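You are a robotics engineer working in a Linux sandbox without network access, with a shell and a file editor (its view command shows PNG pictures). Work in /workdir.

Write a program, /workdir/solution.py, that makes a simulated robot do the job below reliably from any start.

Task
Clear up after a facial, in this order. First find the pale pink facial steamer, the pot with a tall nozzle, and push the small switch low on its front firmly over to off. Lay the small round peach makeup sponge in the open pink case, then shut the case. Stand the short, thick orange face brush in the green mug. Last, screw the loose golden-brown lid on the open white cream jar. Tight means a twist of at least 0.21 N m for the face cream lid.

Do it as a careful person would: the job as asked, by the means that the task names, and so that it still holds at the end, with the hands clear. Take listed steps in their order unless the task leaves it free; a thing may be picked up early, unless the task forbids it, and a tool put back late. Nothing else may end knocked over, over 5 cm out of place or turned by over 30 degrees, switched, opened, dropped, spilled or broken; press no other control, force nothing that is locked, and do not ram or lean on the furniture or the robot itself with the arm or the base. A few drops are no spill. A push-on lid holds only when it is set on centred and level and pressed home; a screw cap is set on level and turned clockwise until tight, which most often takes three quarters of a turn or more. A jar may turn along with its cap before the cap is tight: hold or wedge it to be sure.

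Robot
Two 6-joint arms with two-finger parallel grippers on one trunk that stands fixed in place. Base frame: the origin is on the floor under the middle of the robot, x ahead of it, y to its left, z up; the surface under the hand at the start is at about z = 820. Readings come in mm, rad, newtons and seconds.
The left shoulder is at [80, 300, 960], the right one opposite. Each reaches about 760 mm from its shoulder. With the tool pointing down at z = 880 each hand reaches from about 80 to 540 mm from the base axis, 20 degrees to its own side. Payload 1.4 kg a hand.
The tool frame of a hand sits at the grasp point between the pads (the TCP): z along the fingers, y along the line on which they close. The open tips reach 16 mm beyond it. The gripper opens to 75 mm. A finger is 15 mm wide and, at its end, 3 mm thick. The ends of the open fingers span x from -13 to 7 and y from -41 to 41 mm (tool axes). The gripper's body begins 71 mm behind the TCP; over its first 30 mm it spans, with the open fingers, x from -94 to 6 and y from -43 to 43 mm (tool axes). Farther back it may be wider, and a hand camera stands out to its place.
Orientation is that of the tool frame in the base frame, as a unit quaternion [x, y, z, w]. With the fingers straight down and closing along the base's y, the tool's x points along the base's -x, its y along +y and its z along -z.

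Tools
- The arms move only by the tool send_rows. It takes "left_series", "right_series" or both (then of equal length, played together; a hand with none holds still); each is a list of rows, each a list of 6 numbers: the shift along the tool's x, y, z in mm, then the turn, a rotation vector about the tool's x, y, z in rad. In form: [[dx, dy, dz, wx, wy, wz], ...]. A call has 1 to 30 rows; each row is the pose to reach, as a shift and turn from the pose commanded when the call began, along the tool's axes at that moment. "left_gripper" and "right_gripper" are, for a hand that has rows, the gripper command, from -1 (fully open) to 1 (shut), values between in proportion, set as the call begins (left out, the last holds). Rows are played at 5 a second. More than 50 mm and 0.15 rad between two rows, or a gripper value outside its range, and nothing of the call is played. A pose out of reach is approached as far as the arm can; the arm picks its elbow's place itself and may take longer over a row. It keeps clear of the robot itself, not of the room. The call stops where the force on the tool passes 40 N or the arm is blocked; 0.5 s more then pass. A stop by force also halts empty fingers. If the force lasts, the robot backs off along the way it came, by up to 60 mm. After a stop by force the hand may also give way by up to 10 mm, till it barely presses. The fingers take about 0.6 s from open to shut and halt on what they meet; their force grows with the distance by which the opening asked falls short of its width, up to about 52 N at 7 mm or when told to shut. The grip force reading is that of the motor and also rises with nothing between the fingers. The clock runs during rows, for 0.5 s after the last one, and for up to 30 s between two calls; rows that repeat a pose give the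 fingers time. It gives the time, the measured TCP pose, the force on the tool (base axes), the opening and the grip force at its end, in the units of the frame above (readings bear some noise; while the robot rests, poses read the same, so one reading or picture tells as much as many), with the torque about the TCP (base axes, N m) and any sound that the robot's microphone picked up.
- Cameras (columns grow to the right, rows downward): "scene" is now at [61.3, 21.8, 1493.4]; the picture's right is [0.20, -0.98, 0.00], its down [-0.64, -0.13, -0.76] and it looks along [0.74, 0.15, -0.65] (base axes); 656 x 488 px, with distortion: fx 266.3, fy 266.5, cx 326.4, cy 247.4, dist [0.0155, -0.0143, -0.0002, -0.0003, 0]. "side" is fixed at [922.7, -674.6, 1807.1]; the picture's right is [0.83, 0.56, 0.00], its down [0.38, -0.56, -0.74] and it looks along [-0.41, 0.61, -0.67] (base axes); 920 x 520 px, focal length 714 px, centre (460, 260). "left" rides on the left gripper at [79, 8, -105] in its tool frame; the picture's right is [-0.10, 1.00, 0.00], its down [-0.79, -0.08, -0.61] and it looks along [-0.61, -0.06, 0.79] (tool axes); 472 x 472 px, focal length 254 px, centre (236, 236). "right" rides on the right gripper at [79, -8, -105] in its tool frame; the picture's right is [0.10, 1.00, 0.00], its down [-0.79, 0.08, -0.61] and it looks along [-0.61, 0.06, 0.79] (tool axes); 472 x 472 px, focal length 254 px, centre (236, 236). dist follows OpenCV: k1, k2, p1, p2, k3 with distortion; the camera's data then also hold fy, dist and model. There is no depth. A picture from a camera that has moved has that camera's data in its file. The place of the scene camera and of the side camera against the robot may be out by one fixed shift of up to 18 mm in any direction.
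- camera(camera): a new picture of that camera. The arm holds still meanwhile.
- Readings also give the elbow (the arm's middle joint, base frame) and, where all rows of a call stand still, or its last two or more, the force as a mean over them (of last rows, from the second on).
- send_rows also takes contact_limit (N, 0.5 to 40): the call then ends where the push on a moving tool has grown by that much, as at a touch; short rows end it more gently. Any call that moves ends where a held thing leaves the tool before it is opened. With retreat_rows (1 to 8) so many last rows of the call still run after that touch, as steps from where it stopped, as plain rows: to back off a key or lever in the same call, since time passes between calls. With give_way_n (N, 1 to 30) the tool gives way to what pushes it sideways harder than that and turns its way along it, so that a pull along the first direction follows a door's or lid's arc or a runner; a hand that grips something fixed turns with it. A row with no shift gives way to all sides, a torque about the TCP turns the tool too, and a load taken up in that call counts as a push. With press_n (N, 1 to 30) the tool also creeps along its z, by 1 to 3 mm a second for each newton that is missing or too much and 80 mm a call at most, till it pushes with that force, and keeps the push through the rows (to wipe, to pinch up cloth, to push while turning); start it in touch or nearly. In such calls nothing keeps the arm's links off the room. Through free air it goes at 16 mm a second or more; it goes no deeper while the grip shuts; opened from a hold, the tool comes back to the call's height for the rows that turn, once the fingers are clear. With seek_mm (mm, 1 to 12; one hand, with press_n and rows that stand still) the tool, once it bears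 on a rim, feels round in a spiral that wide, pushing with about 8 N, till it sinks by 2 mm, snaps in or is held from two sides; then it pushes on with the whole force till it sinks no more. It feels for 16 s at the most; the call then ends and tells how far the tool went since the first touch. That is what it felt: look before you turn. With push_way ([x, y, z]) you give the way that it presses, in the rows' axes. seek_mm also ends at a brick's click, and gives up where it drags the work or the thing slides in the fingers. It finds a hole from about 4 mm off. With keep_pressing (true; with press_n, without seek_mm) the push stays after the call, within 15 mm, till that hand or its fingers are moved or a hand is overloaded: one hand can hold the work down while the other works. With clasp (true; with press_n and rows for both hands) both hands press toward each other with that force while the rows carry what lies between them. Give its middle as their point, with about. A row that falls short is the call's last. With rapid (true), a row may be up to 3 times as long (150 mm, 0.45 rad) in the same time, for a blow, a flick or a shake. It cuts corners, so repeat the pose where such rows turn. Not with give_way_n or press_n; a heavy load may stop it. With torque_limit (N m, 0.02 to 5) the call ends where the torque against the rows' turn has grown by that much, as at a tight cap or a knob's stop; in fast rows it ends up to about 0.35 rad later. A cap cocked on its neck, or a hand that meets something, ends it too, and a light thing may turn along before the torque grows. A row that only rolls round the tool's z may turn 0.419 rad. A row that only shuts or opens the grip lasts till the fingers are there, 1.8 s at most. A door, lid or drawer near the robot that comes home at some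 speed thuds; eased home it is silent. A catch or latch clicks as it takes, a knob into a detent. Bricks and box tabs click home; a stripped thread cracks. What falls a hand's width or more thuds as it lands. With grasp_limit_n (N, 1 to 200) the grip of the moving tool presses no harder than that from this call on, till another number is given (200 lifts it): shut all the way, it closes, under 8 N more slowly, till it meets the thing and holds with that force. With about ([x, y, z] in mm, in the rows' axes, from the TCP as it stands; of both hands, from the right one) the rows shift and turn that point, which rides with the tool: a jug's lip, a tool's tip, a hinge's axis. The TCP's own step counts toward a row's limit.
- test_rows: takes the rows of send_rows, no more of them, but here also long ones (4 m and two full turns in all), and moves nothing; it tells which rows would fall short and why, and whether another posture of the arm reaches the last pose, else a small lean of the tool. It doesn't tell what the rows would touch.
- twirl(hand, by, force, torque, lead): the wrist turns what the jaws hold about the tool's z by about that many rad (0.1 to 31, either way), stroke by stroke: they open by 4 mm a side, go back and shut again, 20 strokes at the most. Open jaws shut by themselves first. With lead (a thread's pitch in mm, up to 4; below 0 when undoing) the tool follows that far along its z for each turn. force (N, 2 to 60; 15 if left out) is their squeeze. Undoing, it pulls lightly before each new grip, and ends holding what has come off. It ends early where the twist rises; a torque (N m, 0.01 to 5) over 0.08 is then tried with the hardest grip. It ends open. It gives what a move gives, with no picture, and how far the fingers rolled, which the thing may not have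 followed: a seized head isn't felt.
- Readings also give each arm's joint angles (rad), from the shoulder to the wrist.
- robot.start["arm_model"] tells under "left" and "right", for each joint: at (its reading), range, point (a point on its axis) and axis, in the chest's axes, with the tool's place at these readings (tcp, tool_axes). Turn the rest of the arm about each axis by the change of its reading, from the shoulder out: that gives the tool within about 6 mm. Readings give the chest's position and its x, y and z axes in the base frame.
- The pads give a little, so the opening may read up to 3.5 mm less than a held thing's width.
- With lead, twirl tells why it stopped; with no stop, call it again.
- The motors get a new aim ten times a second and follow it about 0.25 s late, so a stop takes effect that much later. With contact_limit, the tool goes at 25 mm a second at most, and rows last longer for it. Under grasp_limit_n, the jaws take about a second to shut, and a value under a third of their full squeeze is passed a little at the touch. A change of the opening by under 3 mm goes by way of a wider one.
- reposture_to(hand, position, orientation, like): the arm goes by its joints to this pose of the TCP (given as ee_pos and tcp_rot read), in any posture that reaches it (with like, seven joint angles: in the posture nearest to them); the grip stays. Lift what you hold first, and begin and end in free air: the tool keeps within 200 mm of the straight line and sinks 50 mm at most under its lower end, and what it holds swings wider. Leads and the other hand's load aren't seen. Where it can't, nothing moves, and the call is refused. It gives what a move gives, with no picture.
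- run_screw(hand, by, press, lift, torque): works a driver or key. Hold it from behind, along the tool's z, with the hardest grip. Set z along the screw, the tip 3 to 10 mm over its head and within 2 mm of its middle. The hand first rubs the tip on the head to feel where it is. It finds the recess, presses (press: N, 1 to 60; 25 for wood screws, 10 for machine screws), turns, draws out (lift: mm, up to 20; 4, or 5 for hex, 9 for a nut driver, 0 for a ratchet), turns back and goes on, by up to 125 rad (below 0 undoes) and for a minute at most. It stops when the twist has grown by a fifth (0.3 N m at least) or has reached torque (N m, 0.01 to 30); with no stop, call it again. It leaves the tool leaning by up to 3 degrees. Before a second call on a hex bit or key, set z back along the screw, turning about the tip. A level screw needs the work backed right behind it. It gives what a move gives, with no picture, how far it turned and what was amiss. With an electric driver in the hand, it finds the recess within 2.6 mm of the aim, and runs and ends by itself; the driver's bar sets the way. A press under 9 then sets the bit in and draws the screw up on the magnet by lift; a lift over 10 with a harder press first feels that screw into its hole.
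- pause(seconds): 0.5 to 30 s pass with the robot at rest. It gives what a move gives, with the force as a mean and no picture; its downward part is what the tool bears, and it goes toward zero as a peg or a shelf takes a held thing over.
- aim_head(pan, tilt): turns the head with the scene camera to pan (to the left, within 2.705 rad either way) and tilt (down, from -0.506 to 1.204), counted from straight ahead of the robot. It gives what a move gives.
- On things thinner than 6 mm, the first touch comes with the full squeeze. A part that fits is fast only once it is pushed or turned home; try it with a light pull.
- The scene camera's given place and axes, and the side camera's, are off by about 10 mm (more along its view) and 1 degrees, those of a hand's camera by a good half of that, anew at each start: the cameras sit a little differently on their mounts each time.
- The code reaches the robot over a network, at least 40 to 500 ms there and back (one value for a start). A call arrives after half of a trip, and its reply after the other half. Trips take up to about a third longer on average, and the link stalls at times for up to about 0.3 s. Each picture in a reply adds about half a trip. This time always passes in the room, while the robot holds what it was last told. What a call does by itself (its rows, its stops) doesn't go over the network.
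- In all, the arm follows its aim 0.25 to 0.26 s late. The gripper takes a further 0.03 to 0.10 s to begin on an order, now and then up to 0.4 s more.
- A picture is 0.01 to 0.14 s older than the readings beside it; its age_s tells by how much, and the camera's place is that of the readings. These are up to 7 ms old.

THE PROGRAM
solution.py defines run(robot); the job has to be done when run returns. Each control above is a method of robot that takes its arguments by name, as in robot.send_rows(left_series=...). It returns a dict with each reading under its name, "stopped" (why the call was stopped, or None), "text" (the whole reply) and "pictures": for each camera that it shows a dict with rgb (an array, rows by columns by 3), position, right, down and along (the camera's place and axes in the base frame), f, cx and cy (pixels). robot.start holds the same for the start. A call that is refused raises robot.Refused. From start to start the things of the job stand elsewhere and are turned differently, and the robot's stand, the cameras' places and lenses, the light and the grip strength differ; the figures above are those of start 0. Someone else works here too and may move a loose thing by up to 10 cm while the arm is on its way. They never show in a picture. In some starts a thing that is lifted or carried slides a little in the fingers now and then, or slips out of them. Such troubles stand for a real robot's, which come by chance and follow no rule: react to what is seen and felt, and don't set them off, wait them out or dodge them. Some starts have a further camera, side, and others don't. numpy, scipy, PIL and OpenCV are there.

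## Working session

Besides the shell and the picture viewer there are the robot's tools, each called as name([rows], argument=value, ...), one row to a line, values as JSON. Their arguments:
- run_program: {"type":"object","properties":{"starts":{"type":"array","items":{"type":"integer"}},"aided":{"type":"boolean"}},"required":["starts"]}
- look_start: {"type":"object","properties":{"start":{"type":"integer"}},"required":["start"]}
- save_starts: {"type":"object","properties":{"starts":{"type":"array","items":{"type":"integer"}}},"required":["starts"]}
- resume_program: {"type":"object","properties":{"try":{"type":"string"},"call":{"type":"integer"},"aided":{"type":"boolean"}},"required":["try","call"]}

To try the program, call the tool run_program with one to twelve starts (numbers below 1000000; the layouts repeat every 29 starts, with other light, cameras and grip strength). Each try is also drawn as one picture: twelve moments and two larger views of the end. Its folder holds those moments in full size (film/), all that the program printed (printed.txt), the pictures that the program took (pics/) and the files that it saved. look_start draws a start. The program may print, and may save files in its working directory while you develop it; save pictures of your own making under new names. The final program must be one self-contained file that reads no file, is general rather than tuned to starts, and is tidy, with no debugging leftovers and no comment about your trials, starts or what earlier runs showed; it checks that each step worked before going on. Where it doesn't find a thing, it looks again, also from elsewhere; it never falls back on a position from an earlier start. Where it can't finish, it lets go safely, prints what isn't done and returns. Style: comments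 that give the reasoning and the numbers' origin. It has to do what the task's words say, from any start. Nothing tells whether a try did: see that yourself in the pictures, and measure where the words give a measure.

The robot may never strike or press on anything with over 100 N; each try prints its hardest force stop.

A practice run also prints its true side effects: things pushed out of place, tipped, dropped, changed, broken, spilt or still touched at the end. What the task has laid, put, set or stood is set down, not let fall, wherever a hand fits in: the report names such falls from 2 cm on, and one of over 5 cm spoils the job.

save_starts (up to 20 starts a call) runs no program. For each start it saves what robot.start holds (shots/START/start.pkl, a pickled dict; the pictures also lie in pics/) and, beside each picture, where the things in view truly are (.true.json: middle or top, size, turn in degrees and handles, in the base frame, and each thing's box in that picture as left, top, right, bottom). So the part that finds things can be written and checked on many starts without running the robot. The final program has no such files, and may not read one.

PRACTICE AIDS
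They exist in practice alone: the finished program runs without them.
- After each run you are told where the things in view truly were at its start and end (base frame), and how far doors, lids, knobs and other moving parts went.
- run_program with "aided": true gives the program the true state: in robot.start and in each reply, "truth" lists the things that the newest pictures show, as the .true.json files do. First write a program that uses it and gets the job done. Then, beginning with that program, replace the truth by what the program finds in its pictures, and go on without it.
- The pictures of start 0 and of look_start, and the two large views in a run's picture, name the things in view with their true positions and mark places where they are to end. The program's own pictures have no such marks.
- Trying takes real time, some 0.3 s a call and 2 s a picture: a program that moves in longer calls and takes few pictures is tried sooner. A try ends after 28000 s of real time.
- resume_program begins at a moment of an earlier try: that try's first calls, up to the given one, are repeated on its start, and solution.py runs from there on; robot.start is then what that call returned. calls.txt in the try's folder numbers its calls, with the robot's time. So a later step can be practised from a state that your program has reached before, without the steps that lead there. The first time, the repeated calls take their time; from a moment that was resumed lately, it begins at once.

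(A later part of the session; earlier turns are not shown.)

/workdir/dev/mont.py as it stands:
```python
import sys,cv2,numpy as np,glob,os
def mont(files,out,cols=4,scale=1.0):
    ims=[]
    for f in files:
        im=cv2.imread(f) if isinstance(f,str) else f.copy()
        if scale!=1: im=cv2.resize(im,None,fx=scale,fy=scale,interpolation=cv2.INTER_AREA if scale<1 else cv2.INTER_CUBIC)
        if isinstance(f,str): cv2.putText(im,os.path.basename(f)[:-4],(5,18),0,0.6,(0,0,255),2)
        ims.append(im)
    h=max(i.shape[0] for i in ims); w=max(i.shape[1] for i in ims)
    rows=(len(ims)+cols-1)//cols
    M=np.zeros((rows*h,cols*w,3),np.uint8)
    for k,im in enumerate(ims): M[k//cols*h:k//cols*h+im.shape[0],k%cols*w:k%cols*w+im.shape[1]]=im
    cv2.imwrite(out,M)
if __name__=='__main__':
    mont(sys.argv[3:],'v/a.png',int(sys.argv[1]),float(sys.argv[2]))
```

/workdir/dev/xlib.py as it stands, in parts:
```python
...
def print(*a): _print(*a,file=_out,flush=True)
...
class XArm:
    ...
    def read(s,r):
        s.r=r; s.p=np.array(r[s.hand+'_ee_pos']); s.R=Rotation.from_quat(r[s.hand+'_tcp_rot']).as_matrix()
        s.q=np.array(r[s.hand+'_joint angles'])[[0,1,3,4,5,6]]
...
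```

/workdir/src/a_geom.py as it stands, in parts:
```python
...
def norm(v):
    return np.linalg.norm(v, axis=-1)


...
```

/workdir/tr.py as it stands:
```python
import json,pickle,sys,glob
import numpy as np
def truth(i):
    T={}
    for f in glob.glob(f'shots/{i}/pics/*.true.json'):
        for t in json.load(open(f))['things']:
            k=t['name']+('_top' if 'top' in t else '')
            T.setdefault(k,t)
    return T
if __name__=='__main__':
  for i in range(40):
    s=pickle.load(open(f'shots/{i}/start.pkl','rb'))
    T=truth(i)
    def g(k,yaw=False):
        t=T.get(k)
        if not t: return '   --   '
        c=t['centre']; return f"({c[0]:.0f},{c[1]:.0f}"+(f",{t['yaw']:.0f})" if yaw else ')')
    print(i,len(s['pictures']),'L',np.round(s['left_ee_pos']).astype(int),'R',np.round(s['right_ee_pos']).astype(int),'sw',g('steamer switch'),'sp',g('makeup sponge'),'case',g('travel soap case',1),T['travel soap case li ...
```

```bash
cd /workdir && python3 tr.py | head -29; cat shots/0/pics/000_scene.true.json | python3 -c "
import json,sys
d=json.load(sys.stdin)
print({k:v for k,v in d.items() if k!='things'})
for t in d['things']: print(t)
"; ls shots/0/pics runs/005_start0/pics | head -70
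```

```text
0 4 L [398 298 885] R [ 397 -303  884] sw (726,165) sp (610,30) case (507,-102,-140) 100.0 br (509,258) 0 mug (517,550,56) jar (417,175) lid (470,90)
1 4 L [306 300 885] R [ 398 -303  884] sw (776,115) sp (660,-20) case (669,-133,63) 100.0 br (629,193) 0 mug (451,370,-99) jar (473,139) lid (520,40)
2 4 L [398 300 885] R [ 399 -300  885] sw (726,165) sp (610,30) case (480,-116,171) 100.0 br (602,211) 0 mug (391,467,-166) jar (449,242) lid (470,90)
3 4 L [497 302 886] R [ 305 -300  885] sw (676,115) sp (560,-20) case (452,-202,-156) 100.0 br (389,261) 0 mug (470,513,-159) jar (452,174) lid (420,40)
4 4 L [398 297 884] R [ 396 -300  884] sw (676,165) sp (560,30) case (423,-95,-151) 100.0 br (536,180) 0 mug (415,415,-31) jar (465,173) lid (420,90)
5 4 L [397 303 887] R [ 397 -300  886] sw (726,215) sp (610,80) case (485,55,-171) 100.0 br (507,212) 0 mug    --    jar (413,370) lid (470,140)
6 4 L [398 303 888] R [ 394 -300  886] sw (726,215) sp (610,80) case (421,-46,-163) 100.0 br (514,367) 0 mug (370,526,108) jar (560,178) lid (470,140)
7 4 L [308 302 886] R [ 398 -301  885] sw (726,165) sp (610,30) case (474,-99,-147) 100.0 br (455,345) 0 mug (428,472,-172) jar (493,219) lid (470,90)
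8 4 L [398 302 888] R [ 396 -303  885] sw (776,215) sp (660,80) case (430,-5,-155) 100.0 br (552,237) 0 mug (558,486,-165) jar (440,338) lid (520,140)
9 4 L [398 299 885] R [ 396 -303  885] sw (726,165) sp (610,30) case (373,-110,-97) 100.0 br (542,327) 0 mug (440,540,-144) jar (465,213) lid (470,90)
10 4 L [399 304 886] R [ 398 -301  885] sw (726,115) sp (610,-20) case (464,-162,140) 100.0 br (606,203) 0 mug (525,510,-98) jar (480,249) lid    --   
11 4 L [306 298 885] R [ 399 -300  885] sw (676,165) sp (560,30) case (371,-161,51) 100.0 br (468,337) 0 mug (443,472,131) jar (533,227) lid (420,90)
12 4 L [398 303 886] R [ 397 -300  884] sw (726,165) sp (610,30) case (531,-162,-169) 100.0 br (423,325) 0 mug (486,442,-18) jar (357,193) lid (470,90)
13 4 L [394 303 891] R [ 398 -301  885] sw (726,165) sp (610,30) case    --    100.0 br (604,242) 0 mug (482,498,31) jar (457,295) lid (470,90)
14 4 L [306 299 884] R [ 396 -300  884] sw (676,165) sp (560,30) case (406,-160,-37) 100.0 br (473,354) 0 mug (387,467,-172) jar (561,149) lid (420,90)
15 4 L [398 300 886] R [ 398 -297  886] sw (726,215) sp (610,80) case (445,-91,-79) 100.0 br (429,401) 0 mug (450,570,94) jar (613,222) lid (470,140)
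16 4 L [400 301 885] R [ 394 -301  885] sw (726,165) sp (610,30) case (544,-143,-39) 100.0 br (526,281) 0 mug (526,456,-61) jar (402,223) lid (470,90)
17 4 L [397 300 886] R [ 398 -298  885] sw (726,165) sp (610,30) case (427,-85,-81) 100.0 br (421,385) 0 mug (444,546,43) jar (564,126) lid (470,90)
18 4 L [397 299 885] R [ 398 -303  885] sw (726,165) sp (610,30) case (516,-146,-121) 100.0 br (545,227) 0 mug (438,459,-5) jar (489,348) lid (470,90)
19 4 L [397 302 886] R [ 399 -300  885] sw (726,165) sp (610,30) case (538,-119,-131) 100.0 br (477,322) 0 mug (434,490,-150) jar (382,226) lid (470,90)
20 4 L [398 302 884] R [ 397 -299  884] sw (726,165) sp (610,30) case (436,-146,149) 100.0 br (473,306) 0 mug (474,444,-14) jar (599,156) lid (470,90)
21 4 L [398 303 886] R [ 393 -300  884] sw (726,165) sp (610,30) case    --    100.0 br (553,193) 0 mug    --    jar (426,186) lid (470,90)
22 4 L [400 298 886] R [ 398 -303  884] sw (726,165) sp (610,30) case    --    100.0 br (475,311) 0 mug (419,480,16) jar (421,180) lid (470,90)
23 4 L [398 303 886] R [ 398 -300  885] sw (726,165) sp (610,30) case    --    100.0 br (557,180) 0 mug (483,521,27) jar (560,99) lid (470,90)
24 4 L [306 302 884] R [ 305 -298  884] sw (726,265) sp (610,130) case (372,31,20) 100.0 br (551,468) 0 mug (418,552,-27) jar (412,364) lid (470,190)
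25 4 L [397 300 885] R [ 400 -297  886] sw (726,215) sp (610,80) case (404,43,167) 100.0 br (655,309) 0 mug (518,471,115) jar (556,322) lid (470,140)
26 4 L [398 302 886] R [ 398 -303  884] sw (676,165) sp (560,30) case    --    100.0 br (460,318) 0 mug (388,510,159) jar (371,230) lid (420,90)
27 4 L [398 300 886] R [ 398 -303  886] sw (726,215) sp (610,80) case    --    100.0 br (498,463) 0 mug (471,560,-159) jar (351,251) lid (470,140)
28 4 L [309 300 885] R [ 398 -303  884] sw (776,165) sp (660,30) case (610,-125,28) 100.0 br (447,343) 0 mug (546,518,99) jar (525,229) lid (520,90)
{'time_s': 0.0}
{'name': 'steamer switch', 'centre': [726.0, 165.0, 836.0], 'handles': [[723.0, 165.0, 837.0]], 'moves': 'turns', 'axis': [0.0, 1.0, 0.0], 'pivot': [727.0, 165.0, 836.0], 'now': 9.0, 'shut_open': [-9.0, 9.0], 'box': [319, 258, 325, 264]}
{'name': 'makeup sponge', 'centre': [610.0, 30.0, 834.0], 'corners': [[636.0, 30.0, 834.0], [610.0, 57.0, 834.0], [584.0, 30.0, 834.0], [610.0, 3.0, 834.0]], 'top_z': 848.0, 'box': [346, 286, 364, 300]}
{'name': 'travel soap case', 'top': [507.0, -102.0, 823.0], 'size': [90.0, 58.0], 'yaw': -140.0}
{'name': 'travel soap case lid', 'centre': [533.0, -133.0, 892.0], 'handles': [[537.0, -138.0, 928.0]], 'moves': 'turns', 'axis': [0.77, 0.64, 0.0], 'pivot': [529.0, -128.0, 858.0], 'now': 100.0, 'shut_open': [0.0, 140.0], 'box': [399, 291, 431, 331]}
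{'name': 'silicone face brush', 'centre': [509.0, 258.0, 879.0], 'size': [32.0, 32.0, 118.0], 'yaw': -180.0, 'tilt': 0, 'foot_top_z': [820.0, 938.0], 'box': [269, 281, 280, 312]}
{'name': 'mint mug', 'top': [508.0, 537.0, 824.0], 'size': [47.0, 47.0], 'yaw': 56.0}
{'name': 'face cream jar', 'centre': [417.0, 175.0, 843.0], 'size': [60.0, 60.0, 46.0], 'yaw': 44.0, 'tilt': 0, 'foot_top_z': [820.0, 866.0], 'box': [280, 323, 305, 351]}
{'name': 'electric toothbrush', 'centre': [419.0, -380.0, 840.0], 'size': [29.0, 29.0, 243.0], 'yaw': -90.0, 'tilt': 87, 'foot_top_z': [820.0, 860.0], 'box': [505, 362, 544, 443]}
{'name': 'mouthwash bottle', 'centre': [450.0, -450.0, 904.0], 'size': [60.0, 60.0, 168.0], 'yaw': -90.0, 'tilt': 0, 'foot_top_z': [820.0, 988.0], 'box': [531, 340, 589, 391]}
{'name': 'mouthwash cap', 'centre': [450.0, -450.0, 982.0], 'size': [38.0, 38.0, 18.0], 'yaw': -90.0, 'tilt': 0, 'foot_top_z': [973.0, 991.0], 'box': [571, 334, 598, 355]}
{'name': 'electric toothbrush', 'centre': [429.0, -495.0, 840.0], 'size': [29.0, 29.0, 243.0], 'yaw': -90.0, 'tilt': 87, 'foot_top_z': [820.0, 860.0], 'box': [541, 338, 604, 451]}
{'name': 'face cream lid', 'centre': [470.0, 90.0, 826.0], 'size': [61.0, 58.0, 13.0], 'yaw': -90.0, 'tilt': 0, 'foot_top_z': [820.0, 833.0], 'box': [317, 319, 339, 341]}
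{'name': 'travel soap case', 'centre': [507.0, -102.0, 838.0], 'size': [100.0, 68.0, 36.0], 'yaw': -140.0, 'tilt': 0, 'foot_top_z': [820.0, 856.0], 'box': [380, 308, 420, 349]}
{'name': 'tooth mug', 'centre': [517.0, 550.0, 869.0], 'size': [111.0, 76.0, 98.0], 'yaw': 56.0, 'tilt': 0, 'foot_top_z': [820.0, 918.0], 'box': [171, 273, 202, 302]}
{'name': 'nail polish cap', 'centre': [650.0, -200.0, 858.0], 'size': [15.0, 15.0, 60.0], 'yaw': -90.0, 'tilt': 0, 'foot_top_z': [828.0, 888.0], 'box': [430, 281, 438, 292]}
{'name': 'folded glasses', 'centre': [650.0, 420.0, 841.0], 'size': [138.0, 50.0, 41.0], 'yaw': -85.0, 'tilt': 0, 'foot_top_z': [820.0, 861.0], 'box': [251, 261, 264, 274]}
runs/005_start0/pics:
000_left.json
000_left.png
000_right.json
000_right.png
000_scene.json
000_scene.png
000_side.json
000_side.png
007_scene.json
007_scene.png
011_left.json
011_left.png
013_left.json
013_left.png
016_left.json
016_left.png
018_left.json
018_left.png
021_left.json
021_left.png
023_left.json
023_left.png
025_left.json
025_left.png
028_left.json
028_left.png
030_left.json
030_left.png
033_left.json
033_left.png
035_left.json
035_left.png
038_left.json
038_left.png
040_left.json
040_left.png
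042_left.json
042_left.png
045_left.json
045_left.png
047_left.json
047_left.png
049_left.json
049_left.png
052_left.json
052_left.png
054_left.json
054_left.png
057_left.json
057_left.png
059_left.json
059_left.png
062_left.json
062_left.png
068_right.json
068_right.png
071_right.json
071_right.png
074_right.json
074_right.png
076_right.json
076_right.png
079_right.json
079_right.png
081_right.json
081_right.png
084_right.json
084_right.png
086_right.json
```

View /workdir/shots/0/pics/000_side.png

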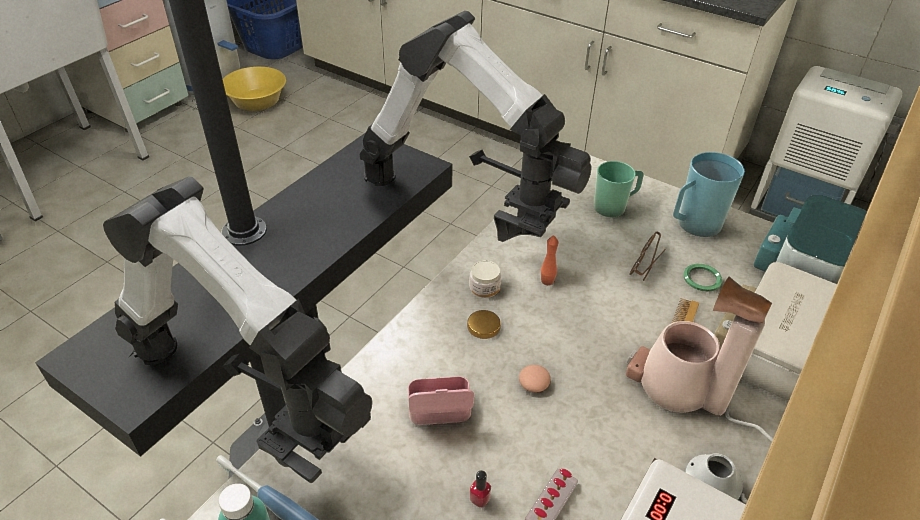

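```bash
cd /workdir && cd runs/005_start0/pics && python3 ../../../dev/mont.py 4 0.8 $(ls 0[1-6]*_left.png | head -22 | sed -n '1p;3p;5p;7p;9p;11p;13p;15p;17p;19p;21p;22p') 2>&1; ls; mkdir -p v; cd /workdir; python3 dev/mont.py 4 0.8 $(ls runs/005_start0/pics/0[1-6]*_left.png | sed -n '1p;3p;5p;7p;9p;11p;13p;15p;17p;19p;21p;22p'); rmdir runs/005_start0/pics/v; cat dev/x2.py
```

```text
000_left.json
000_left.png
000_right.json
000_right.png
000_scene.json
000_scene.png
000_side.json
000_side.png
007_scene.json
007_scene.png
011_left.json
011_left.png
013_left.json
013_left.png
016_left.json
016_left.png
018_left.json
018_left.png
021_left.json
021_left.png
023_left.json
023_left.png
025_left.json
025_left.png
028_left.json
028_left.png
030_left.json
030_left.png
033_left.json
033_left.png
035_left.json
035_left.png
038_left.json
038_left.png
040_left.json
040_left.png
042_left.json
042_left.png
045_left.json
045_left.png
047_left.json
047_left.png
049_left.json
049_left.png
052_left.json
052_left.png
054_left.json
054_left.png
057_left.json
057_left.png
059_left.json
059_left.png
062_left.json
062_left.png
068_right.json
068_right.png
071_right.json
071_right.png
074_right.json
074_right.png
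076_right.json
076_right.png
079_right.json
079_right.png
081_right.json
081_right.png
084_right.json
084_right.png
086_right.json
086_right.png
089_right.json
089_right.png
091_right.json
091_right.png
094_right.json
094_right.png
096_right.json
096_right.png
102_scene.json
102_scene.png
103_side.json
103_side.png
105_scene.json
105_scene.png
106_side.json
106_side.png
108_scene.json
108_scene.png
109_side.json
109_side.png
111_scene.json
111_scene.png
112_side.json
112_side.png
114_scene.json
114_scene.png
115_side.json
115_side.png
117_scene.json
117_scene.png
118_side.json
118_side.png
120_scene.json
120_scene.png
121_side.json
121_side.png
123_scene.json
123_scene.png
124_side.json
124_side.png
126_scene.json
126_scene.png
127_side.json
127_side.png
129_scene.json
129_scene.png
130_side.json
130_side.png
def run(robot):
    robot=Log(robot)
    try: go(robot)
    finally: robot.save()
def go(robot):
    L=XArm(robot,'left'); R=XArm(robot,'right')
    L.line(L.cp+[-30,0,120],tool_rot(0,rad(10)))
    R.line(R.cp+[-30,0,120],tool_rot(0,rad(10)))
    L.joint([80,550,1020],tool_rot(rad(85),rad(10)))
    R.joint([80,-550,1020],tool_rot(rad(-85),rad(10)))
    r=robot.aim_head(pan=0.3,tilt=0.9)
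    r=robot.camera(camera='scene')
    T={t['name']:t for t in robot.start['truth']+r['truth'] if 'centre' in t}
    rng=np.random.default_rng(int(abs(L.p[0]*1000)))
    for A,sy in ((L,1),(R,-1)):
        A.joint([380,300*sy,1030],tool_rot(0,rad(15)))
        n=0;it=0
        while n<(22 if sy>0 else 12) and it<20000:
            it+=1
            p=np.array([rng.uniform(300,640),rng.uniform(-50,400) if sy>0 else rng.uniform(-200,150),rng.uniform(1000,1060)])
            az=math.atan2(p[1]-300*sy,p[0]-60)
            Rt=tool_rot(az,rad(rng.uniform(-5,40)),rad(rng.uniform(-100,100)))
            Rt=rot(heading(az)*rng.uniform(-.2,.2))@Rt
            q,a,b=A.chain.ik(p,Rt)
            if a<3 or b<0.05: continue
            c=p+Rt@[79,0,-105]; ok=0
            for nm in ['face cream lid','face cream jar','makeup sponge','silicone face brush','steamer switch']:
                if nm not in T: continue
                v=Rt.T@(np.array(T[nm]['centre'])-c)
                zc=v@[-.61,0,.79]; u=v[1]/zc; w=(v@[-.79,0,-.61])/zc
                ok+= zc>0 and abs(u)<.75 and -.75<w<-.1
            if ok<(3 if sy>0 else 2): continue
            A.joint(p,Rt,grip=1); A.cam(); n+=1
        A.joint([380,300*sy,1030],tool_rot(0,rad(15)))
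        A.joint([80,550*sy,1020],tool_rot(rad(85*sy),rad(10)))
    # gripper portraits
    robot.aim_head(pan=0.5,tilt=0.9)
    for g in (-1,1):
      for az,le,ro,p in [(-20,45,0,[380,150,1200]),(-60,90,0,[300,0,1200]),(-60,90,-90,[300,0,1200]),(-60,90,90,[300,0,1200]),(-60,90,-45,[300,0,1200])]:
        L.joint(p,tool_rot(rad(az),rad(le),rad(ro)),grip=g); robot.camera(camera='scene'); robot.camera(camera='side')
```

View /workdir/v/a.png

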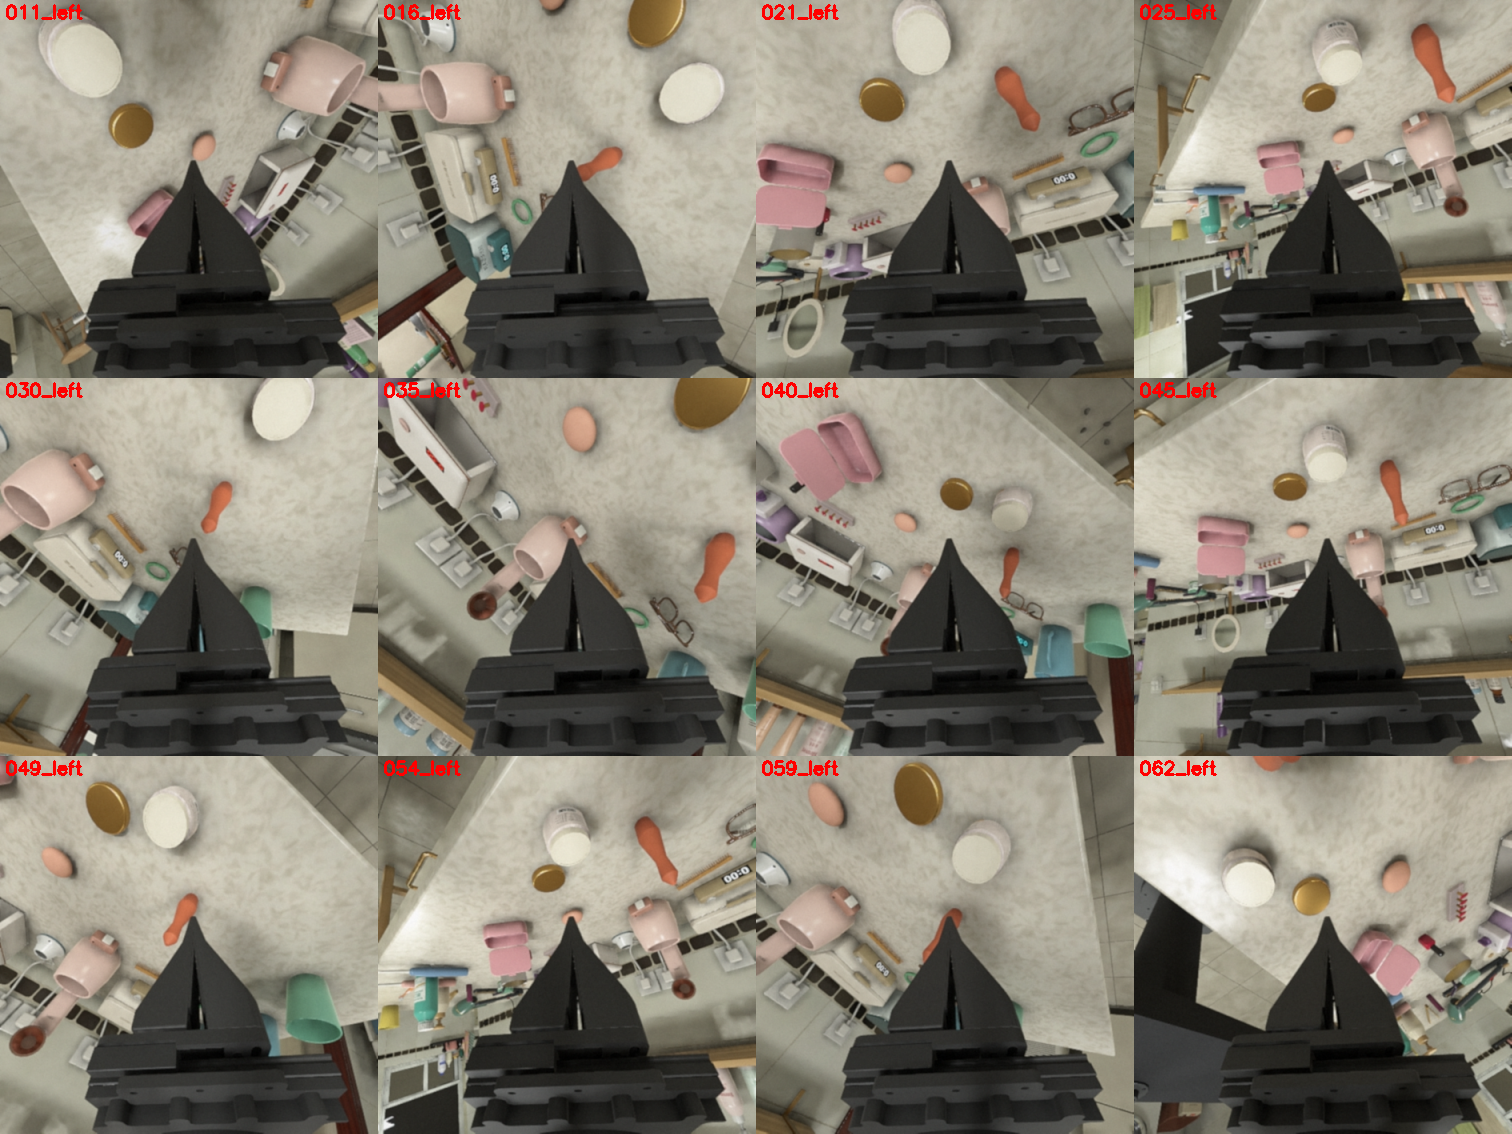

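```bash
cd /workdir && cat > dev/z1.py <<'E'
import cv2,sys,numpy as np
sys.path.insert(0,'dev')
from mont import mont
ims=[]
for f in ['shots/0/pics/000_left.png','shots/2/pics/000_right.png','shots/8/pics/000_left.png']:
    im=cv2.imread(f); im=(255*(im/255.)**0.6).astype(np.uint8)
    ims.append(cv2.resize(im[170:400,60:420],None,fx=2,fy=2,interpolation=cv2.INTER_CUBIC))
im=cv2.imread('runs/005_start0/pics/011_left.png'); im=(255*(im/255.)**0.6).astype(np.uint8)
ims.append(cv2.resize(im[170:400,60:420],None,fx=2,fy=2,interpolation=cv2.INTER_CUBIC))
mont(ims,'v/a.png',2)
E
python3 dev/z1.py; cat dev/pnp3.py; python3 - <<'E'
import pickle
s=pickle.load(open('/workdir/shots/0/start.pkl','rb'))
print(s.keys())
for k,p in s['pictures'].items(): print(k,{a:b for a,b in p.items() if a!='rgb'})
E
```

```text
from pnp2 import *
Rr={'lid': np.array([30.32, 29.  , 29.  , 29.77, 25.  , 15.  ]), 'brush': np.array([11.12, 12.58, 13.2 , 15.49, 13.85, 11.05,  8.31,  8.14,  9.25, 10.28, 10.16,  6.11,  3.86,  2.21]), 'sponge': np.array([26.54, 14.66,  1.59])}
import pnp2
src=open('dev/pnp2.py').read()
g=src[src.index('def gather'):src.index('def res')].replace('len(obs)>=3','len(obs)>=2').replace("o=v.p,","o=v.p,C=v.C,")
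exec(g)
for d in sys.argv[1:]:
    Ds=gather(d); st=pickle.load(open(d+'/log.pkl','rb'))[0][2]
    for h in('left','right'):
        ch=Chain(st['arm_model'][h],np.array(st['chest position'])); DD=[D for D in Ds if D['h']==h]
        for D in DD:
            p,R,pts,ax=ch.fk(D['q'],True); D['pts']=pts; D['ax']=ax
            m=[(pts[1]+pts[2])/2,(pts[2]+pts[3])/2,pts[4],p+R@[-44,0,-100]]; w=[1.2,1.0,0.6,0.8]; first=[1,2,3,5]
            D['tau']=np.array([sum(np.cross(c-pts[j],[0,0,-9.81*ww/1000])@ax[j] for c,ww,f in zip(m,w,first) if f>=j) for j in range(6)])
        def pose(th,D):
            dq=th[:6]+th[12:18]*D['tau']
            w=dq@D['ax']+D['R']@th[9:12]+th[21:24]; t=(dq[:,None]*np.cross(D['ax'],D['o']-D['pts'])).sum(0)+D['R']@th[6:9]+th[18:21]+np.cross(th[21:24],D['o']-D['pts'][0])
            return np.r_[t,w]
        for name,sg in [('offsets+mount',np.r_[[.03]*6,[5]*3,[.012]*3,[1e-6]*6,[1e-3]*3,[1e-6]*3]),('+sag',np.r_[[.03]*6,[5]*3,[.012]*3,[.003]*3,[.02]*3,[1e-3]*3,[1e-6]*3]),('+base',np.r_[[.03]*6,[5]*3,[.012]*3,[.003]*3,[.02]*3,[5]*3,[.01]*3])]:
            f=lambda u:np.r_[np.concatenate([res(pose(u*sg,D),D,Rr) for D in DD]),u*1.0]
            s=least_squares(f,np.zeros(24),loss='soft_l1',f_scale=0.5,max_nfev=40); th=s.x*sg
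            print(d,h,len(DD),name,'med',np.median(abs(s.fun[:-24])).round(2),'dq',np.degrees(th[:6]),'mount',th[6:9],np.degrees(th[9:12]),'sag',np.degrees(th[12:18]),'base',th[18:21],np.degrees(th[21:24]))
        print(np.array([np.median(abs(res(pose(th,D),D,Rr))) for D in DD]))
dict_keys(['stopped', 'text', 'clock', 'left_ee_pos', 'left_tcp_rot', 'left_wrist_force', 'left_ft_torque', 'left_width', 'left_finger_force', 'left_joint angles', 'left_elbow', 'right_ee_pos', 'right_tcp_rot', 'right_wrist_force', 'right_ft_torque', 'right_width', 'right_finger_force', 'right_joint angles', 'right_elbow', 'chest position', 'chest axes', 'head pan, tilt', 'pictures', 'arm_model'])
scene {'position': array([  61.3,   21.8, 1493.4]), 'right': array([ 0.1983, -0.9801,  0.    ]), 'down': array([-0.6412, -0.1298, -0.7563]), 'along': array([ 0.7413,  0.15  , -0.6542]), 'f': 266.3, 'cx': 326.4, 'cy': 247.4, 'fy': 266.5, 'dist': array([ 0.0155, -0.0143, -0.0002, -0.0003,  0.    ]), 'model': 'radial', 'age_s': 0.047}
right {'position': array([ 318.1, -309.9,  989.6]), 'right': array([-0.0968,  0.9953, -0.007 ]), 'down': array([0.7867, 0.0808, 0.612 ]), 'along': array([ 0.6097,  0.0537, -0.7909]), 'f': 253.8, 'cx': 236.0, 'cy': 236.0, 'age_s': 0.048}
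left {'position': array([317.6, 305.4, 989.2]), 'right': array([ 0.1074,  0.9942, -0.0058]), 'down': array([ 0.7844, -0.0811,  0.615 ]), 'along': array([ 0.611 , -0.0706, -0.7884]), 'f': 253.8, 'cx': 236.0, 'cy': 236.0, 'age_s': 0.03}
side {'position': array([ 922.7, -674.6, 1807.1]), 'right': array([0.8312, 0.556 , 0.    ]), 'down': array([ 0.3752, -0.5609, -0.738 ]), 'along': array([-0.4103,  0.6134, -0.6748]), 'f': 714.3, 'cx': 460.0, 'cy': 260.0, 'age_s': 0.065}
```

View /workdir/v/a.png

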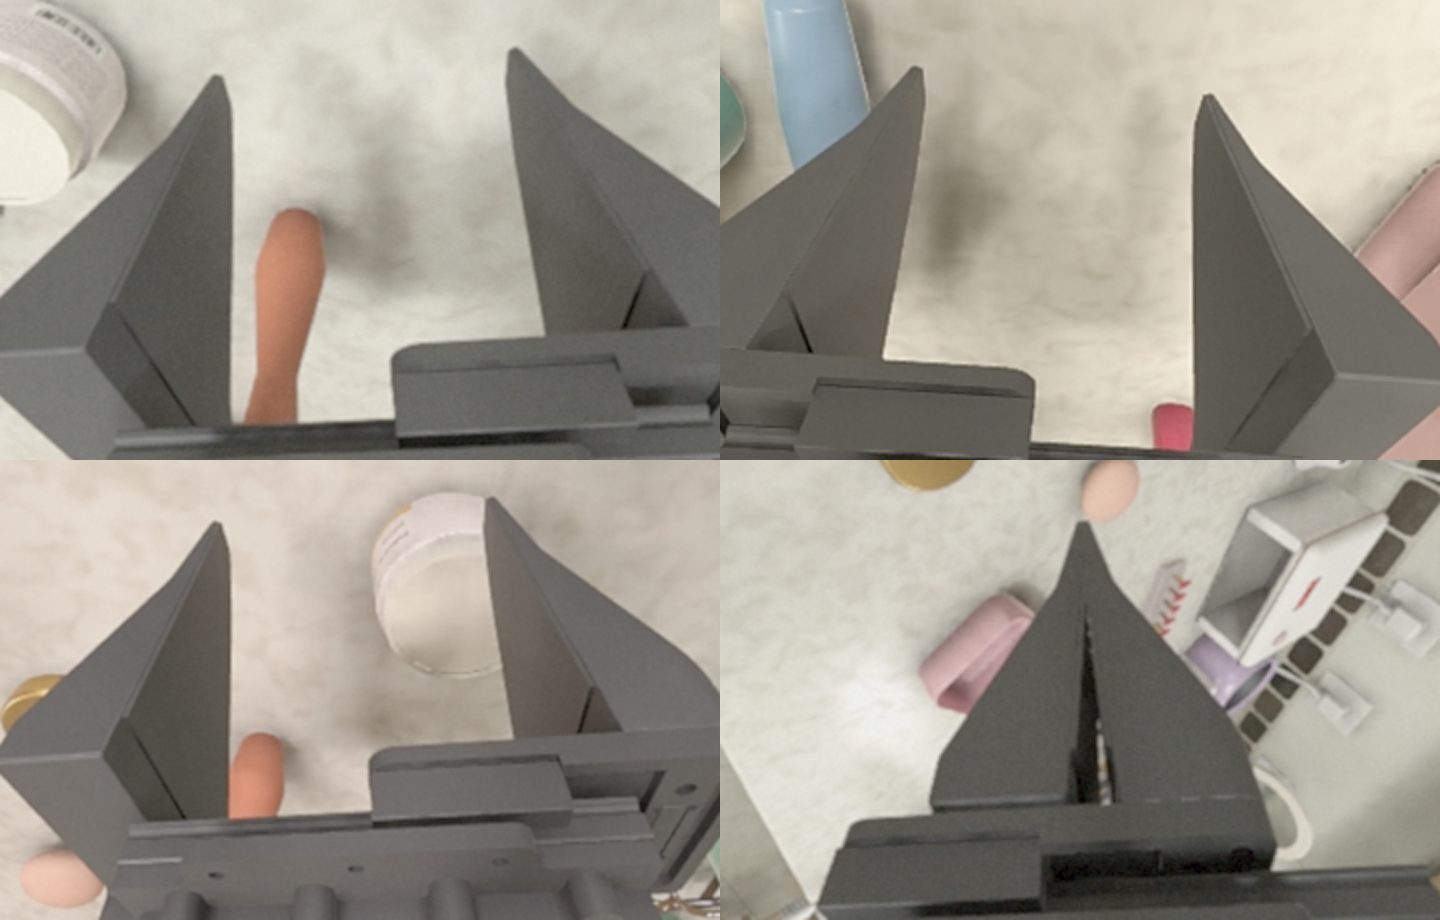

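```bash
cd /workdir && cat > dev/fing.py <<'E'
# bundle fit of the finger outline polyline from start pictures (open) and logged shut pictures
import sys,pickle,glob,numpy as np,cv2
from scipy.optimize import least_squares
from scipy.spatial.transform import Rotation
from scipy.sparse import lil_matrix
np.set_printoptions(suppress=True,precision=2,linewidth=200)
rot=lambda v:Rotation.from_rotvec(v).as_matrix()
obs=[]; Ms={'left':[],'right':[]}
for i in range(60):
    s=pickle.load(open(f'shots/{i}/start.pkl','rb'))
    for h in('left','right'):
        p=s['pictures'][h]; R=Rotation.from_quat(s[h+'_tcp_rot']).as_matrix()
        C=np.array([p['right'],p['down'],p['along']]).T
        Ms[h].append(np.r_[R.T@(p['position']-np.array(s[h+'_ee_pos'])),Rotation.from_matrix(R.T@C).as_rotvec()])
        obs.append(dict(h=h,i=i,pic=p,w=s[h+'_width'],cam=len(obs)))
for h in Ms: print(h,np.mean(Ms[h],0).round(4).tolist(),np.std(Ms[h],0))
M={h:np.mean(Ms[h],0) for h in Ms}
for d,i in(('runs/005_start0',0),('runs/005_start4',4)):
    L=pickle.load(open(d+'/log.pkl','rb')); n={'left':0,'right':0}
    for nm,k,r in L:
        if nm=='camera' and k['camera'] in n and n[k['camera']]<4:
            h=k['camera']; n[h]+=1; obs.append(dict(h=h,i=i,pic=r['pictures'][h],w=0.,cam=2*i+(h=='right')))
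def proj(o,P,m):
    v=(P-M[o['h']][:3]-m[:3])@(rot(m[3:])@rot(M[o['h']][3:]))
    return v[:,:2]/v[:,2:]*o['pic']['f']+235.5
def chain(V,o,sg): return V*[1,sg,1]+[0,sg*o['w']/2,0]
V=np.array([[5,24,-45],[5,5.5,-8],[4,2.2,16],[4,0,16],[-9,0,16],[-41,0,-20]],float)
mounts=np.zeros((120,6))
def contour(o):
    g=cv2.GaussianBlur(o['pic']['rgb'].astype(np.float32).max(2),(0,0),0.7)
    w=np.median(g[:200]); d=np.median(g[420:,150:320])
    m=(g<d+0.35*(w-d)).astype(np.uint8); m[400:]=1
    n,lab=cv2.connectedComponents(m); m=(lab==lab[460,236]).astype(np.uint8)
    c=max(cv2.findContours(m,0,1)[0],key=len)[:,0].astype(float)
    from scipy.ndimage import gaussian_filter1d as gf
    t=gf(c,1.5,axis=0,mode='wrap',order=1); t/=np.linalg.norm(t,axis=1)[:,None]+1e-9; nn=np.c_[-t[:,1],t[:,0]]
    k=(c[:,1]<300)&(c[:,0]>40)&(c[:,0]<430); c,nn=c[k],nn[k]
    S=np.arange(-3,3.01,.25); uv=(c[:,None]+S[None,:,None]*nn[:,None]).astype(np.float32)
    P=cv2.remap(g,uv[...,0],uv[...,1],1); G=abs(P[:,4:]-P[:,:-4]); G=np.maximum(G-0.5*G.max(1,keepdims=True),0)
    return (c+nn*((G*S[2:-2]).sum(1)/(G.sum(1)+1e-9))[:,None])[::2]
for o in obs: o['c']=contour(o)
def res(o,V,m):
    best=np.full(len(o['c']),1e9)
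    for sg in(-1,1):
        U=proj(o,chain(V,o,sg),m)
        for k,(a,b) in enumerate(zip(U,U[1:])):
            if o['w']==0 and k>2: continue
            e=b-a; t=np.clip((o['c']-a)@e/(e@e),0,1); best=np.minimum(best,np.linalg.norm(o['c']-a-t[:,None]*e,axis=1))
    return best
SG=np.array([4,4,4,.009,.009,.009])
for it in range(6):
    for c in range(120):
        O=[o for o in obs if o['cam']==c]
        for fs in ((5,1,.4) if it==0 else (.4,)):
            mounts[c]=least_squares(lambda u:np.r_[np.concatenate([res(o,V,u*SG) for o in O]),u*.5],mounts[c]/SG,loss='cauchy',f_scale=fs,max_nfev=12).x*SG
    print(it,'mean',np.median(mounts,0)*[1,1,1,57,57,57],'std',mounts.std(0)*[1,1,1,57,57,57],np.median(np.concatenate([res(o,V,mounts[o['cam']]) for o in obs])))
    mounts[:,:3]-=np.median(mounts[:,:3],0); mounts[:,3:]-=np.median(mounts[:,3:],0)
    V0=V.copy(); O=obs[:120:3]+obs[120:]
    V=least_squares(lambda u:np.r_[np.concatenate([res(o,u.reshape(-1,3),mounts[o['cam']]) for o in O]),(u-V0.ravel())*.3,(u[[8,11]]-16)*30],V.ravel(),loss='cauchy',f_scale=.6,max_nfev=15).x.reshape(-1,3)
    print(V.round(2).tolist())
pickle.dump((V,mounts,M),open('dev/fing.pkl','wb'))
print(mounts[:16]*[1,1,1,57,57,57])
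ims=[]
for o in [obs[0],obs[5],obs[16],obs[120]]:
    im=cv2.resize(o['pic']['rgb'][170:330,100:380,::-1],None,fx=3,fy=3,interpolation=cv2.INTER_CUBIC)
    for sg in(-1,1): cv2.polylines(im,[(((proj(o,chain(V,o,sg),mounts[o['cam']])-[100,170]+.5)*3-.5)*16).astype(np.int32)],False,(0,0,255),1,cv2.LINE_AA,4)
    ims.append(im)
sys.path.insert(0,'dev'); from mont import mont; mont(ims,'v/a.png',2)
E
time python3 dev/fing.py
```

```text
left [79.0877, 7.912, -104.1058, -0.4963, -0.5475, 1.6017] [1.   1.06 0.25 0.   0.   0.  ]
right [79.1321, -7.7724, -105.0531, -0.5333, -0.4836, 1.4152] [0.43 0.29 0.42 0.   0.   0.  ]
0 mean [ 2.28  1.14  7.22  0.21 -3.83  0.19] std [ 5.96 12.95  6.43  3.    2.15  4.04] 1.0137295994815378
[[6.16, 32.15, -65.84], [8.52, 6.91, -12.64], [9.64, 0.74, 16.0], [1.71, -0.2, 16.0], [-1.75, -1.76, 8.87], [-39.86, 0.95, -22.34]]
1 mean [0.27 1.26 0.46 0.32 0.09 0.34] std [ 5.44 11.6   6.28  2.87  1.84  3.29] 0.38963956151382456
[[4.89, 32.72, -65.62], [7.94, 6.88, -12.44], [8.97, 0.72, 15.99], [4.33, 0.02, 16.0], [-1.79, -1.83, 9.26], [-38.83, 0.6, -25.61]]
2 mean [0.12 0.78 0.4  0.29 0.03 0.27] std [ 5.16 10.79  6.11  2.66  1.57  2.95] 0.3079880739002068
[[4.78, 32.49, -65.8], [7.91, 6.67, -12.49], [8.65, 0.75, 15.99], [3.88, 0.1, 16.0], [-3.12, -1.4, 10.17], [-39.37, 0.9, -25.02]]
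3 mean [ 0.13  0.33  0.09  0.18 -0.03  0.12] std [ 5.12 10.36  6.19  2.55  1.49  2.87] 0.2900742245374298
[[4.88, 32.32, -65.97], [7.84, 6.67, -12.5], [8.55, 0.78, 15.99], [2.8, 0.03, 16.0], [-4.55, -1.04, 10.69], [-39.71, 1.06, -24.68]]
4 mean [ 0.07  0.34  0.04  0.1  -0.01  0.06] std [ 5.15 10.38  6.23  2.55  1.45  2.93] 0.2915866135458193
[[4.97, 32.21, -66.09], [7.74, 6.68, -12.47], [8.49, 0.81, 15.99], [2.96, 0.03, 15.99], [-4.18, -1.18, 10.55], [-39.29, 0.89, -25.1]]
5 mean [-0.03  0.37  0.08  0.14  0.01  0.1 ] std [ 5.12 10.49  6.19  2.57  1.46  2.98] 0.2824870930852429
[[5.14, 32.08, -66.24], [7.76, 6.66, -12.49], [8.49, 0.81, 15.99], [2.9, 0.02, 15.99], [-4.39, -1.12, 10.56], [-39.11, 0.84, -25.27]]
[[ -2.86  -4.26   6.77  -0.05  -1.79   0.12]
 [ -0.67   3.71  15.63  -0.53  -2.17  -0.22]
 [  6.57  -5.67  -1.72  -0.18  -0.36  -0.14]
 [ -5.1    0.06  10.31  -0.57  -0.19   0.31]
 [  7.5   -5.24   4.55  -0.55  -0.35  -0.02]
 [-15.34  31.72   0.64   9.46   6.1    6.48]
 [  2.75  -3.83   3.5   -0.2   -0.81  -0.05]
 [ -3.4    6.33   7.96  -0.2    0.07  -0.88]
 [  2.61  -6.24   5.57  -0.33  -1.53  -0.21]
 [  2.72   6.81   2.94  -0.55  -2.17  -0.34]
 [ -3.75   1.38  -6.4    0.75   0.24   0.62]
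 [  2.52  26.41 -19.36   6.54   0.01   6.2 ]
 [  3.36  -3.43  -4.9   -0.01  -0.28   0.15]
 [ 15.86  26.93   6.19   8.8   -7.08  10.57]
 [ -5.62  -5.63  -1.21  -0.17   0.1    0.29]
 [ -6.76  17.73   2.2    7.07   4.77   5.36]]
real	0m39.571s
user	0m45.901s
sys	0m0.499s
```

View /workdir/v/a.png

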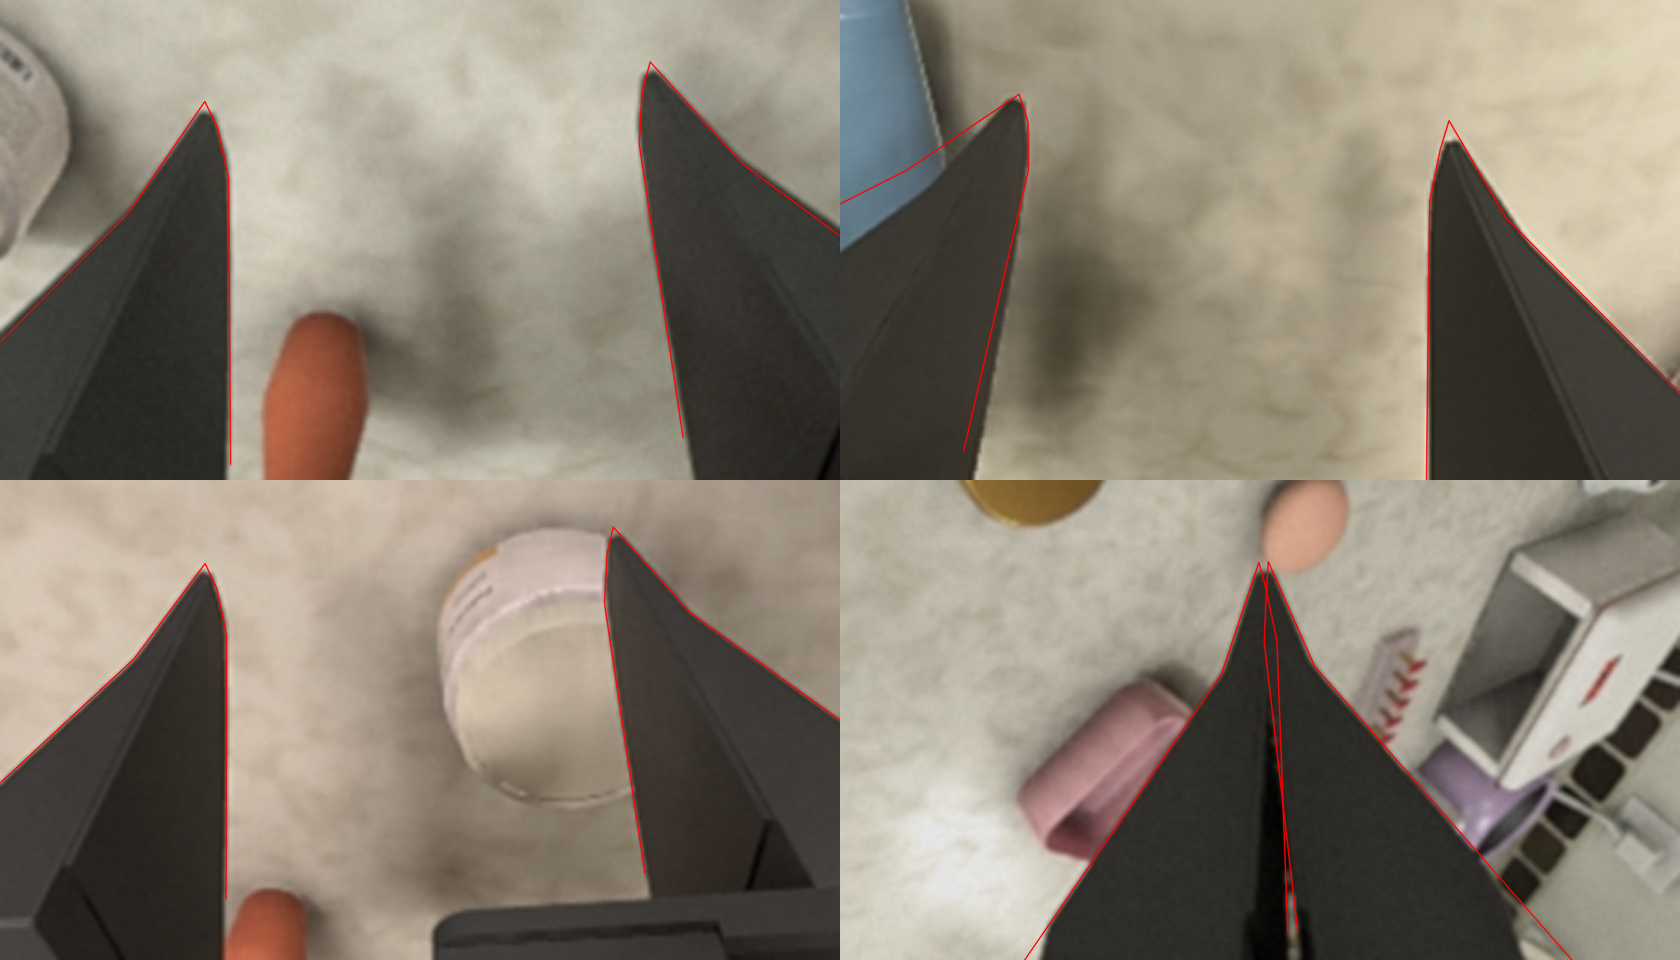

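```bash
cd /workdir && python3 - <<'E'
import re
s=open('dev/fing.py').read()
s=s.replace("for h in Ms: print(","print(np.array(Ms['left'])[:14,:3].T)\nfor h in Ms: print(")
s=s.replace("M={h:np.mean(Ms[h],0) for h in Ms}","M={h:np.median(Ms[h],0) for h in Ms}\nNOM=[Ms[h][i] for i in range(60) for h in('left','right')]")
s=s.replace("M[o['h']]","NOM[o['cam']]")
s=s.replace("V=np.array([[5,24,-45],[5,5.5,-8],[4,2.2,16],[4,0,16],[-9,0,16],[-41,0,-20]],float)","V=np.array([[5,32,-66],[7,6.7,-12.5],[5,2.,16],[5,0,16],[-6,0,16],[-39,0.8,-25]],float)")
s=s.replace("for it in range(6):","""for o in obs[:120]:
    c=o['c']; tips=[]
    U=np.array([proj(o,chain(V,o,sg),np.zeros(6))[2:4].mean(0) for sg in(-1,1)])
    for u in U:
        k=c[(abs(c[:,0]-u[0])<35)&(abs(c[:,1]-u[1])<40)]
        tips.append(k[k[:,1].argmin()] if len(k) else u)
    mounts[o['cam'],:3]=least_squares(lambda m:np.r_[(np.array([proj(o,chain(V,o,sg),np.r_[m,0,0,0])[2:4].mean(0) for sg in(-1,1)])-tips).ravel(),m*.1],np.zeros(3)).x
for it in range(6):""")
s=s.replace("((5,1,.4) if it==0 else (.4,))","((1,.4) if it==0 else (.4,))")
s=s.replace("np.r_[np.concatenate([res(o,V,u*SG) for o in O]),u*.5]","np.r_[np.concatenate([res(o,V,u*SG)*WT(o) for o in O]),np.repeat(u*.2,25)]")
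s=s.replace("res(o,u.reshape(-1,3),mounts[o['cam']]) for","res(o,u.reshape(-1,3),mounts[o['cam']])*WT(o) for")
s=s.replace("SG=np","WT=lambda o:np.where(o['c'][:,1]<o['c'][:,1].min()+65,1,.3)\nSG=np")
open('dev/fing.py','w').write(s)
E
time python3 dev/fing.py
```

```text
[[  79.75   77.98   79.74   78.1    77.78   80.79   78.09   78.06   77.46   78.76   79.08   77.48   77.59   78.14]
 [   6.24    6.63    6.25    7.58    7.59    6.72    8.42    9.43    8.6     8.63    6.63    7.7     7.62    9.04]
 [-104.3  -104.2  -104.01 -104.15 -104.52 -103.01 -103.91 -103.97 -103.84 -104.54 -104.33 -103.72 -103.87 -103.95]]
left [79.0877, 7.912, -104.1058, -0.4963, -0.5475, 1.6017] [1.   1.06 0.25 0.   0.   0.  ]
right [79.1321, -7.7724, -105.0531, -0.5333, -0.4836, 1.4152] [0.43 0.29 0.42 0.   0.   0.  ]
0 mean [-0.43  0.12  1.77  0.02 -0.67 -0.04] std [6.21 4.1  8.5  0.57 0.39 0.22] 0.5251179494425366
[[6.91, 30.74, -66.62], [8.31, 6.62, -12.87], [8.53, 1.29, 15.21], [4.51, 0.29, 16.0], [-3.66, -0.42, 13.41], [-42.43, -0.13, -33.92]]
1 mean [-0.04  0.24  0.54  0.01 -0.09 -0.03] std [6.01 4.01 8.11 0.45 0.25 0.21] 0.37782591892619444
[[6.81, 30.68, -66.78], [8.66, 6.55, -13.45], [8.82, 1.21, 14.92], [4.26, 0.4, 16.0], [-1.62, -1.17, 11.05], [-41.87, -0.5, -35.28]]
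2 mean [-0.08  0.33  0.23  0.03  0.03 -0.02] std [5.93 3.98 8.06 0.45 0.23 0.22] 0.3927194636471887
[[6.61, 30.84, -66.85], [8.91, 6.4, -13.81], [8.96, 1.2, 14.2], [4.51, 0.42, 16.0], [-0.25, -1.81, 9.1], [-41.43, -0.76, -36.3]]
3 mean [ 0.15  0.29  0.24  0.06  0.06 -0.04] std [5.89 3.94 7.96 0.44 0.24 0.22] 0.4118466236357243
[[6.48, 30.74, -67.05], [8.77, 6.38, -14.31], [8.77, 1.21, 13.36], [4.73, 0.46, 16.0], [0.23, -2.19, 7.72], [-41.44, -0.9, -36.73]]
4 mean [-0.05  0.29  0.16  0.07  0.06 -0.04] std [5.87 3.91 7.88 0.44 0.24 0.23] 0.4184314996960026
[[6.55, 30.66, -67.25], [8.85, 6.21, -14.36], [8.71, 1.62, 11.3], [6.07, 0.51, 15.99], [0.81, -2.48, 6.8], [-41.53, -0.95, -37.02]]
5 mean [-0.07  0.19  0.14  0.06  0.03 -0.04] std [5.87 3.95 7.9  0.44 0.24 0.22] 0.4215551653094065
[[7.11, 30.27, -67.63], [8.81, 6.28, -14.61], [8.81, 1.59, 11.04], [6.11, 0.46, 15.99], [0.94, -2.53, 6.54], [-42.22, -0.77, -36.72]]
[[ -5.11  -2.28   3.96  -0.03  -0.6    0.37]
 [ -2.98   3.95  12.07  -0.28  -0.39  -0.38]
 [  7.45  -3.63  -2.63  -0.01  -0.1    0.17]
 [ -4.75   0.58   9.18  -0.63  -0.08   0.48]
 [  6.47  -2.89   3.06  -0.22  -0.02   0.17]
 [-11.87   9.34  23.65  -0.19   0.13  -0.21]
 [  3.22  -3.2    1.87  -0.09  -0.37   0.16]
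 [ -2.56   7.44   6.74   0.09  -0.03  -0.35]
 [  1.87  -5.79   3.25  -0.34  -0.41   0.12]
 [  0.27   6.76   0.85  -0.48  -0.9   -0.14]
 [ -4.69   0.28  -8.13   0.19   0.08  -0.01]
 [  0.4    3.03  -9.31   0.36  -0.12  -0.56]
 [  4.36  -4.14  -6.01   0.02  -0.14   0.21]
 [  2.34  -7.21   4.49   0.46   0.14  -0.16]
 [ -3.91  -7.16  -2.22  -0.17  -0.03   0.33]
 [ -7.59   0.74  22.86  -0.14   0.2   -0.05]]
real	0m32.843s
user	0m38.645s
sys	0m0.188s
```

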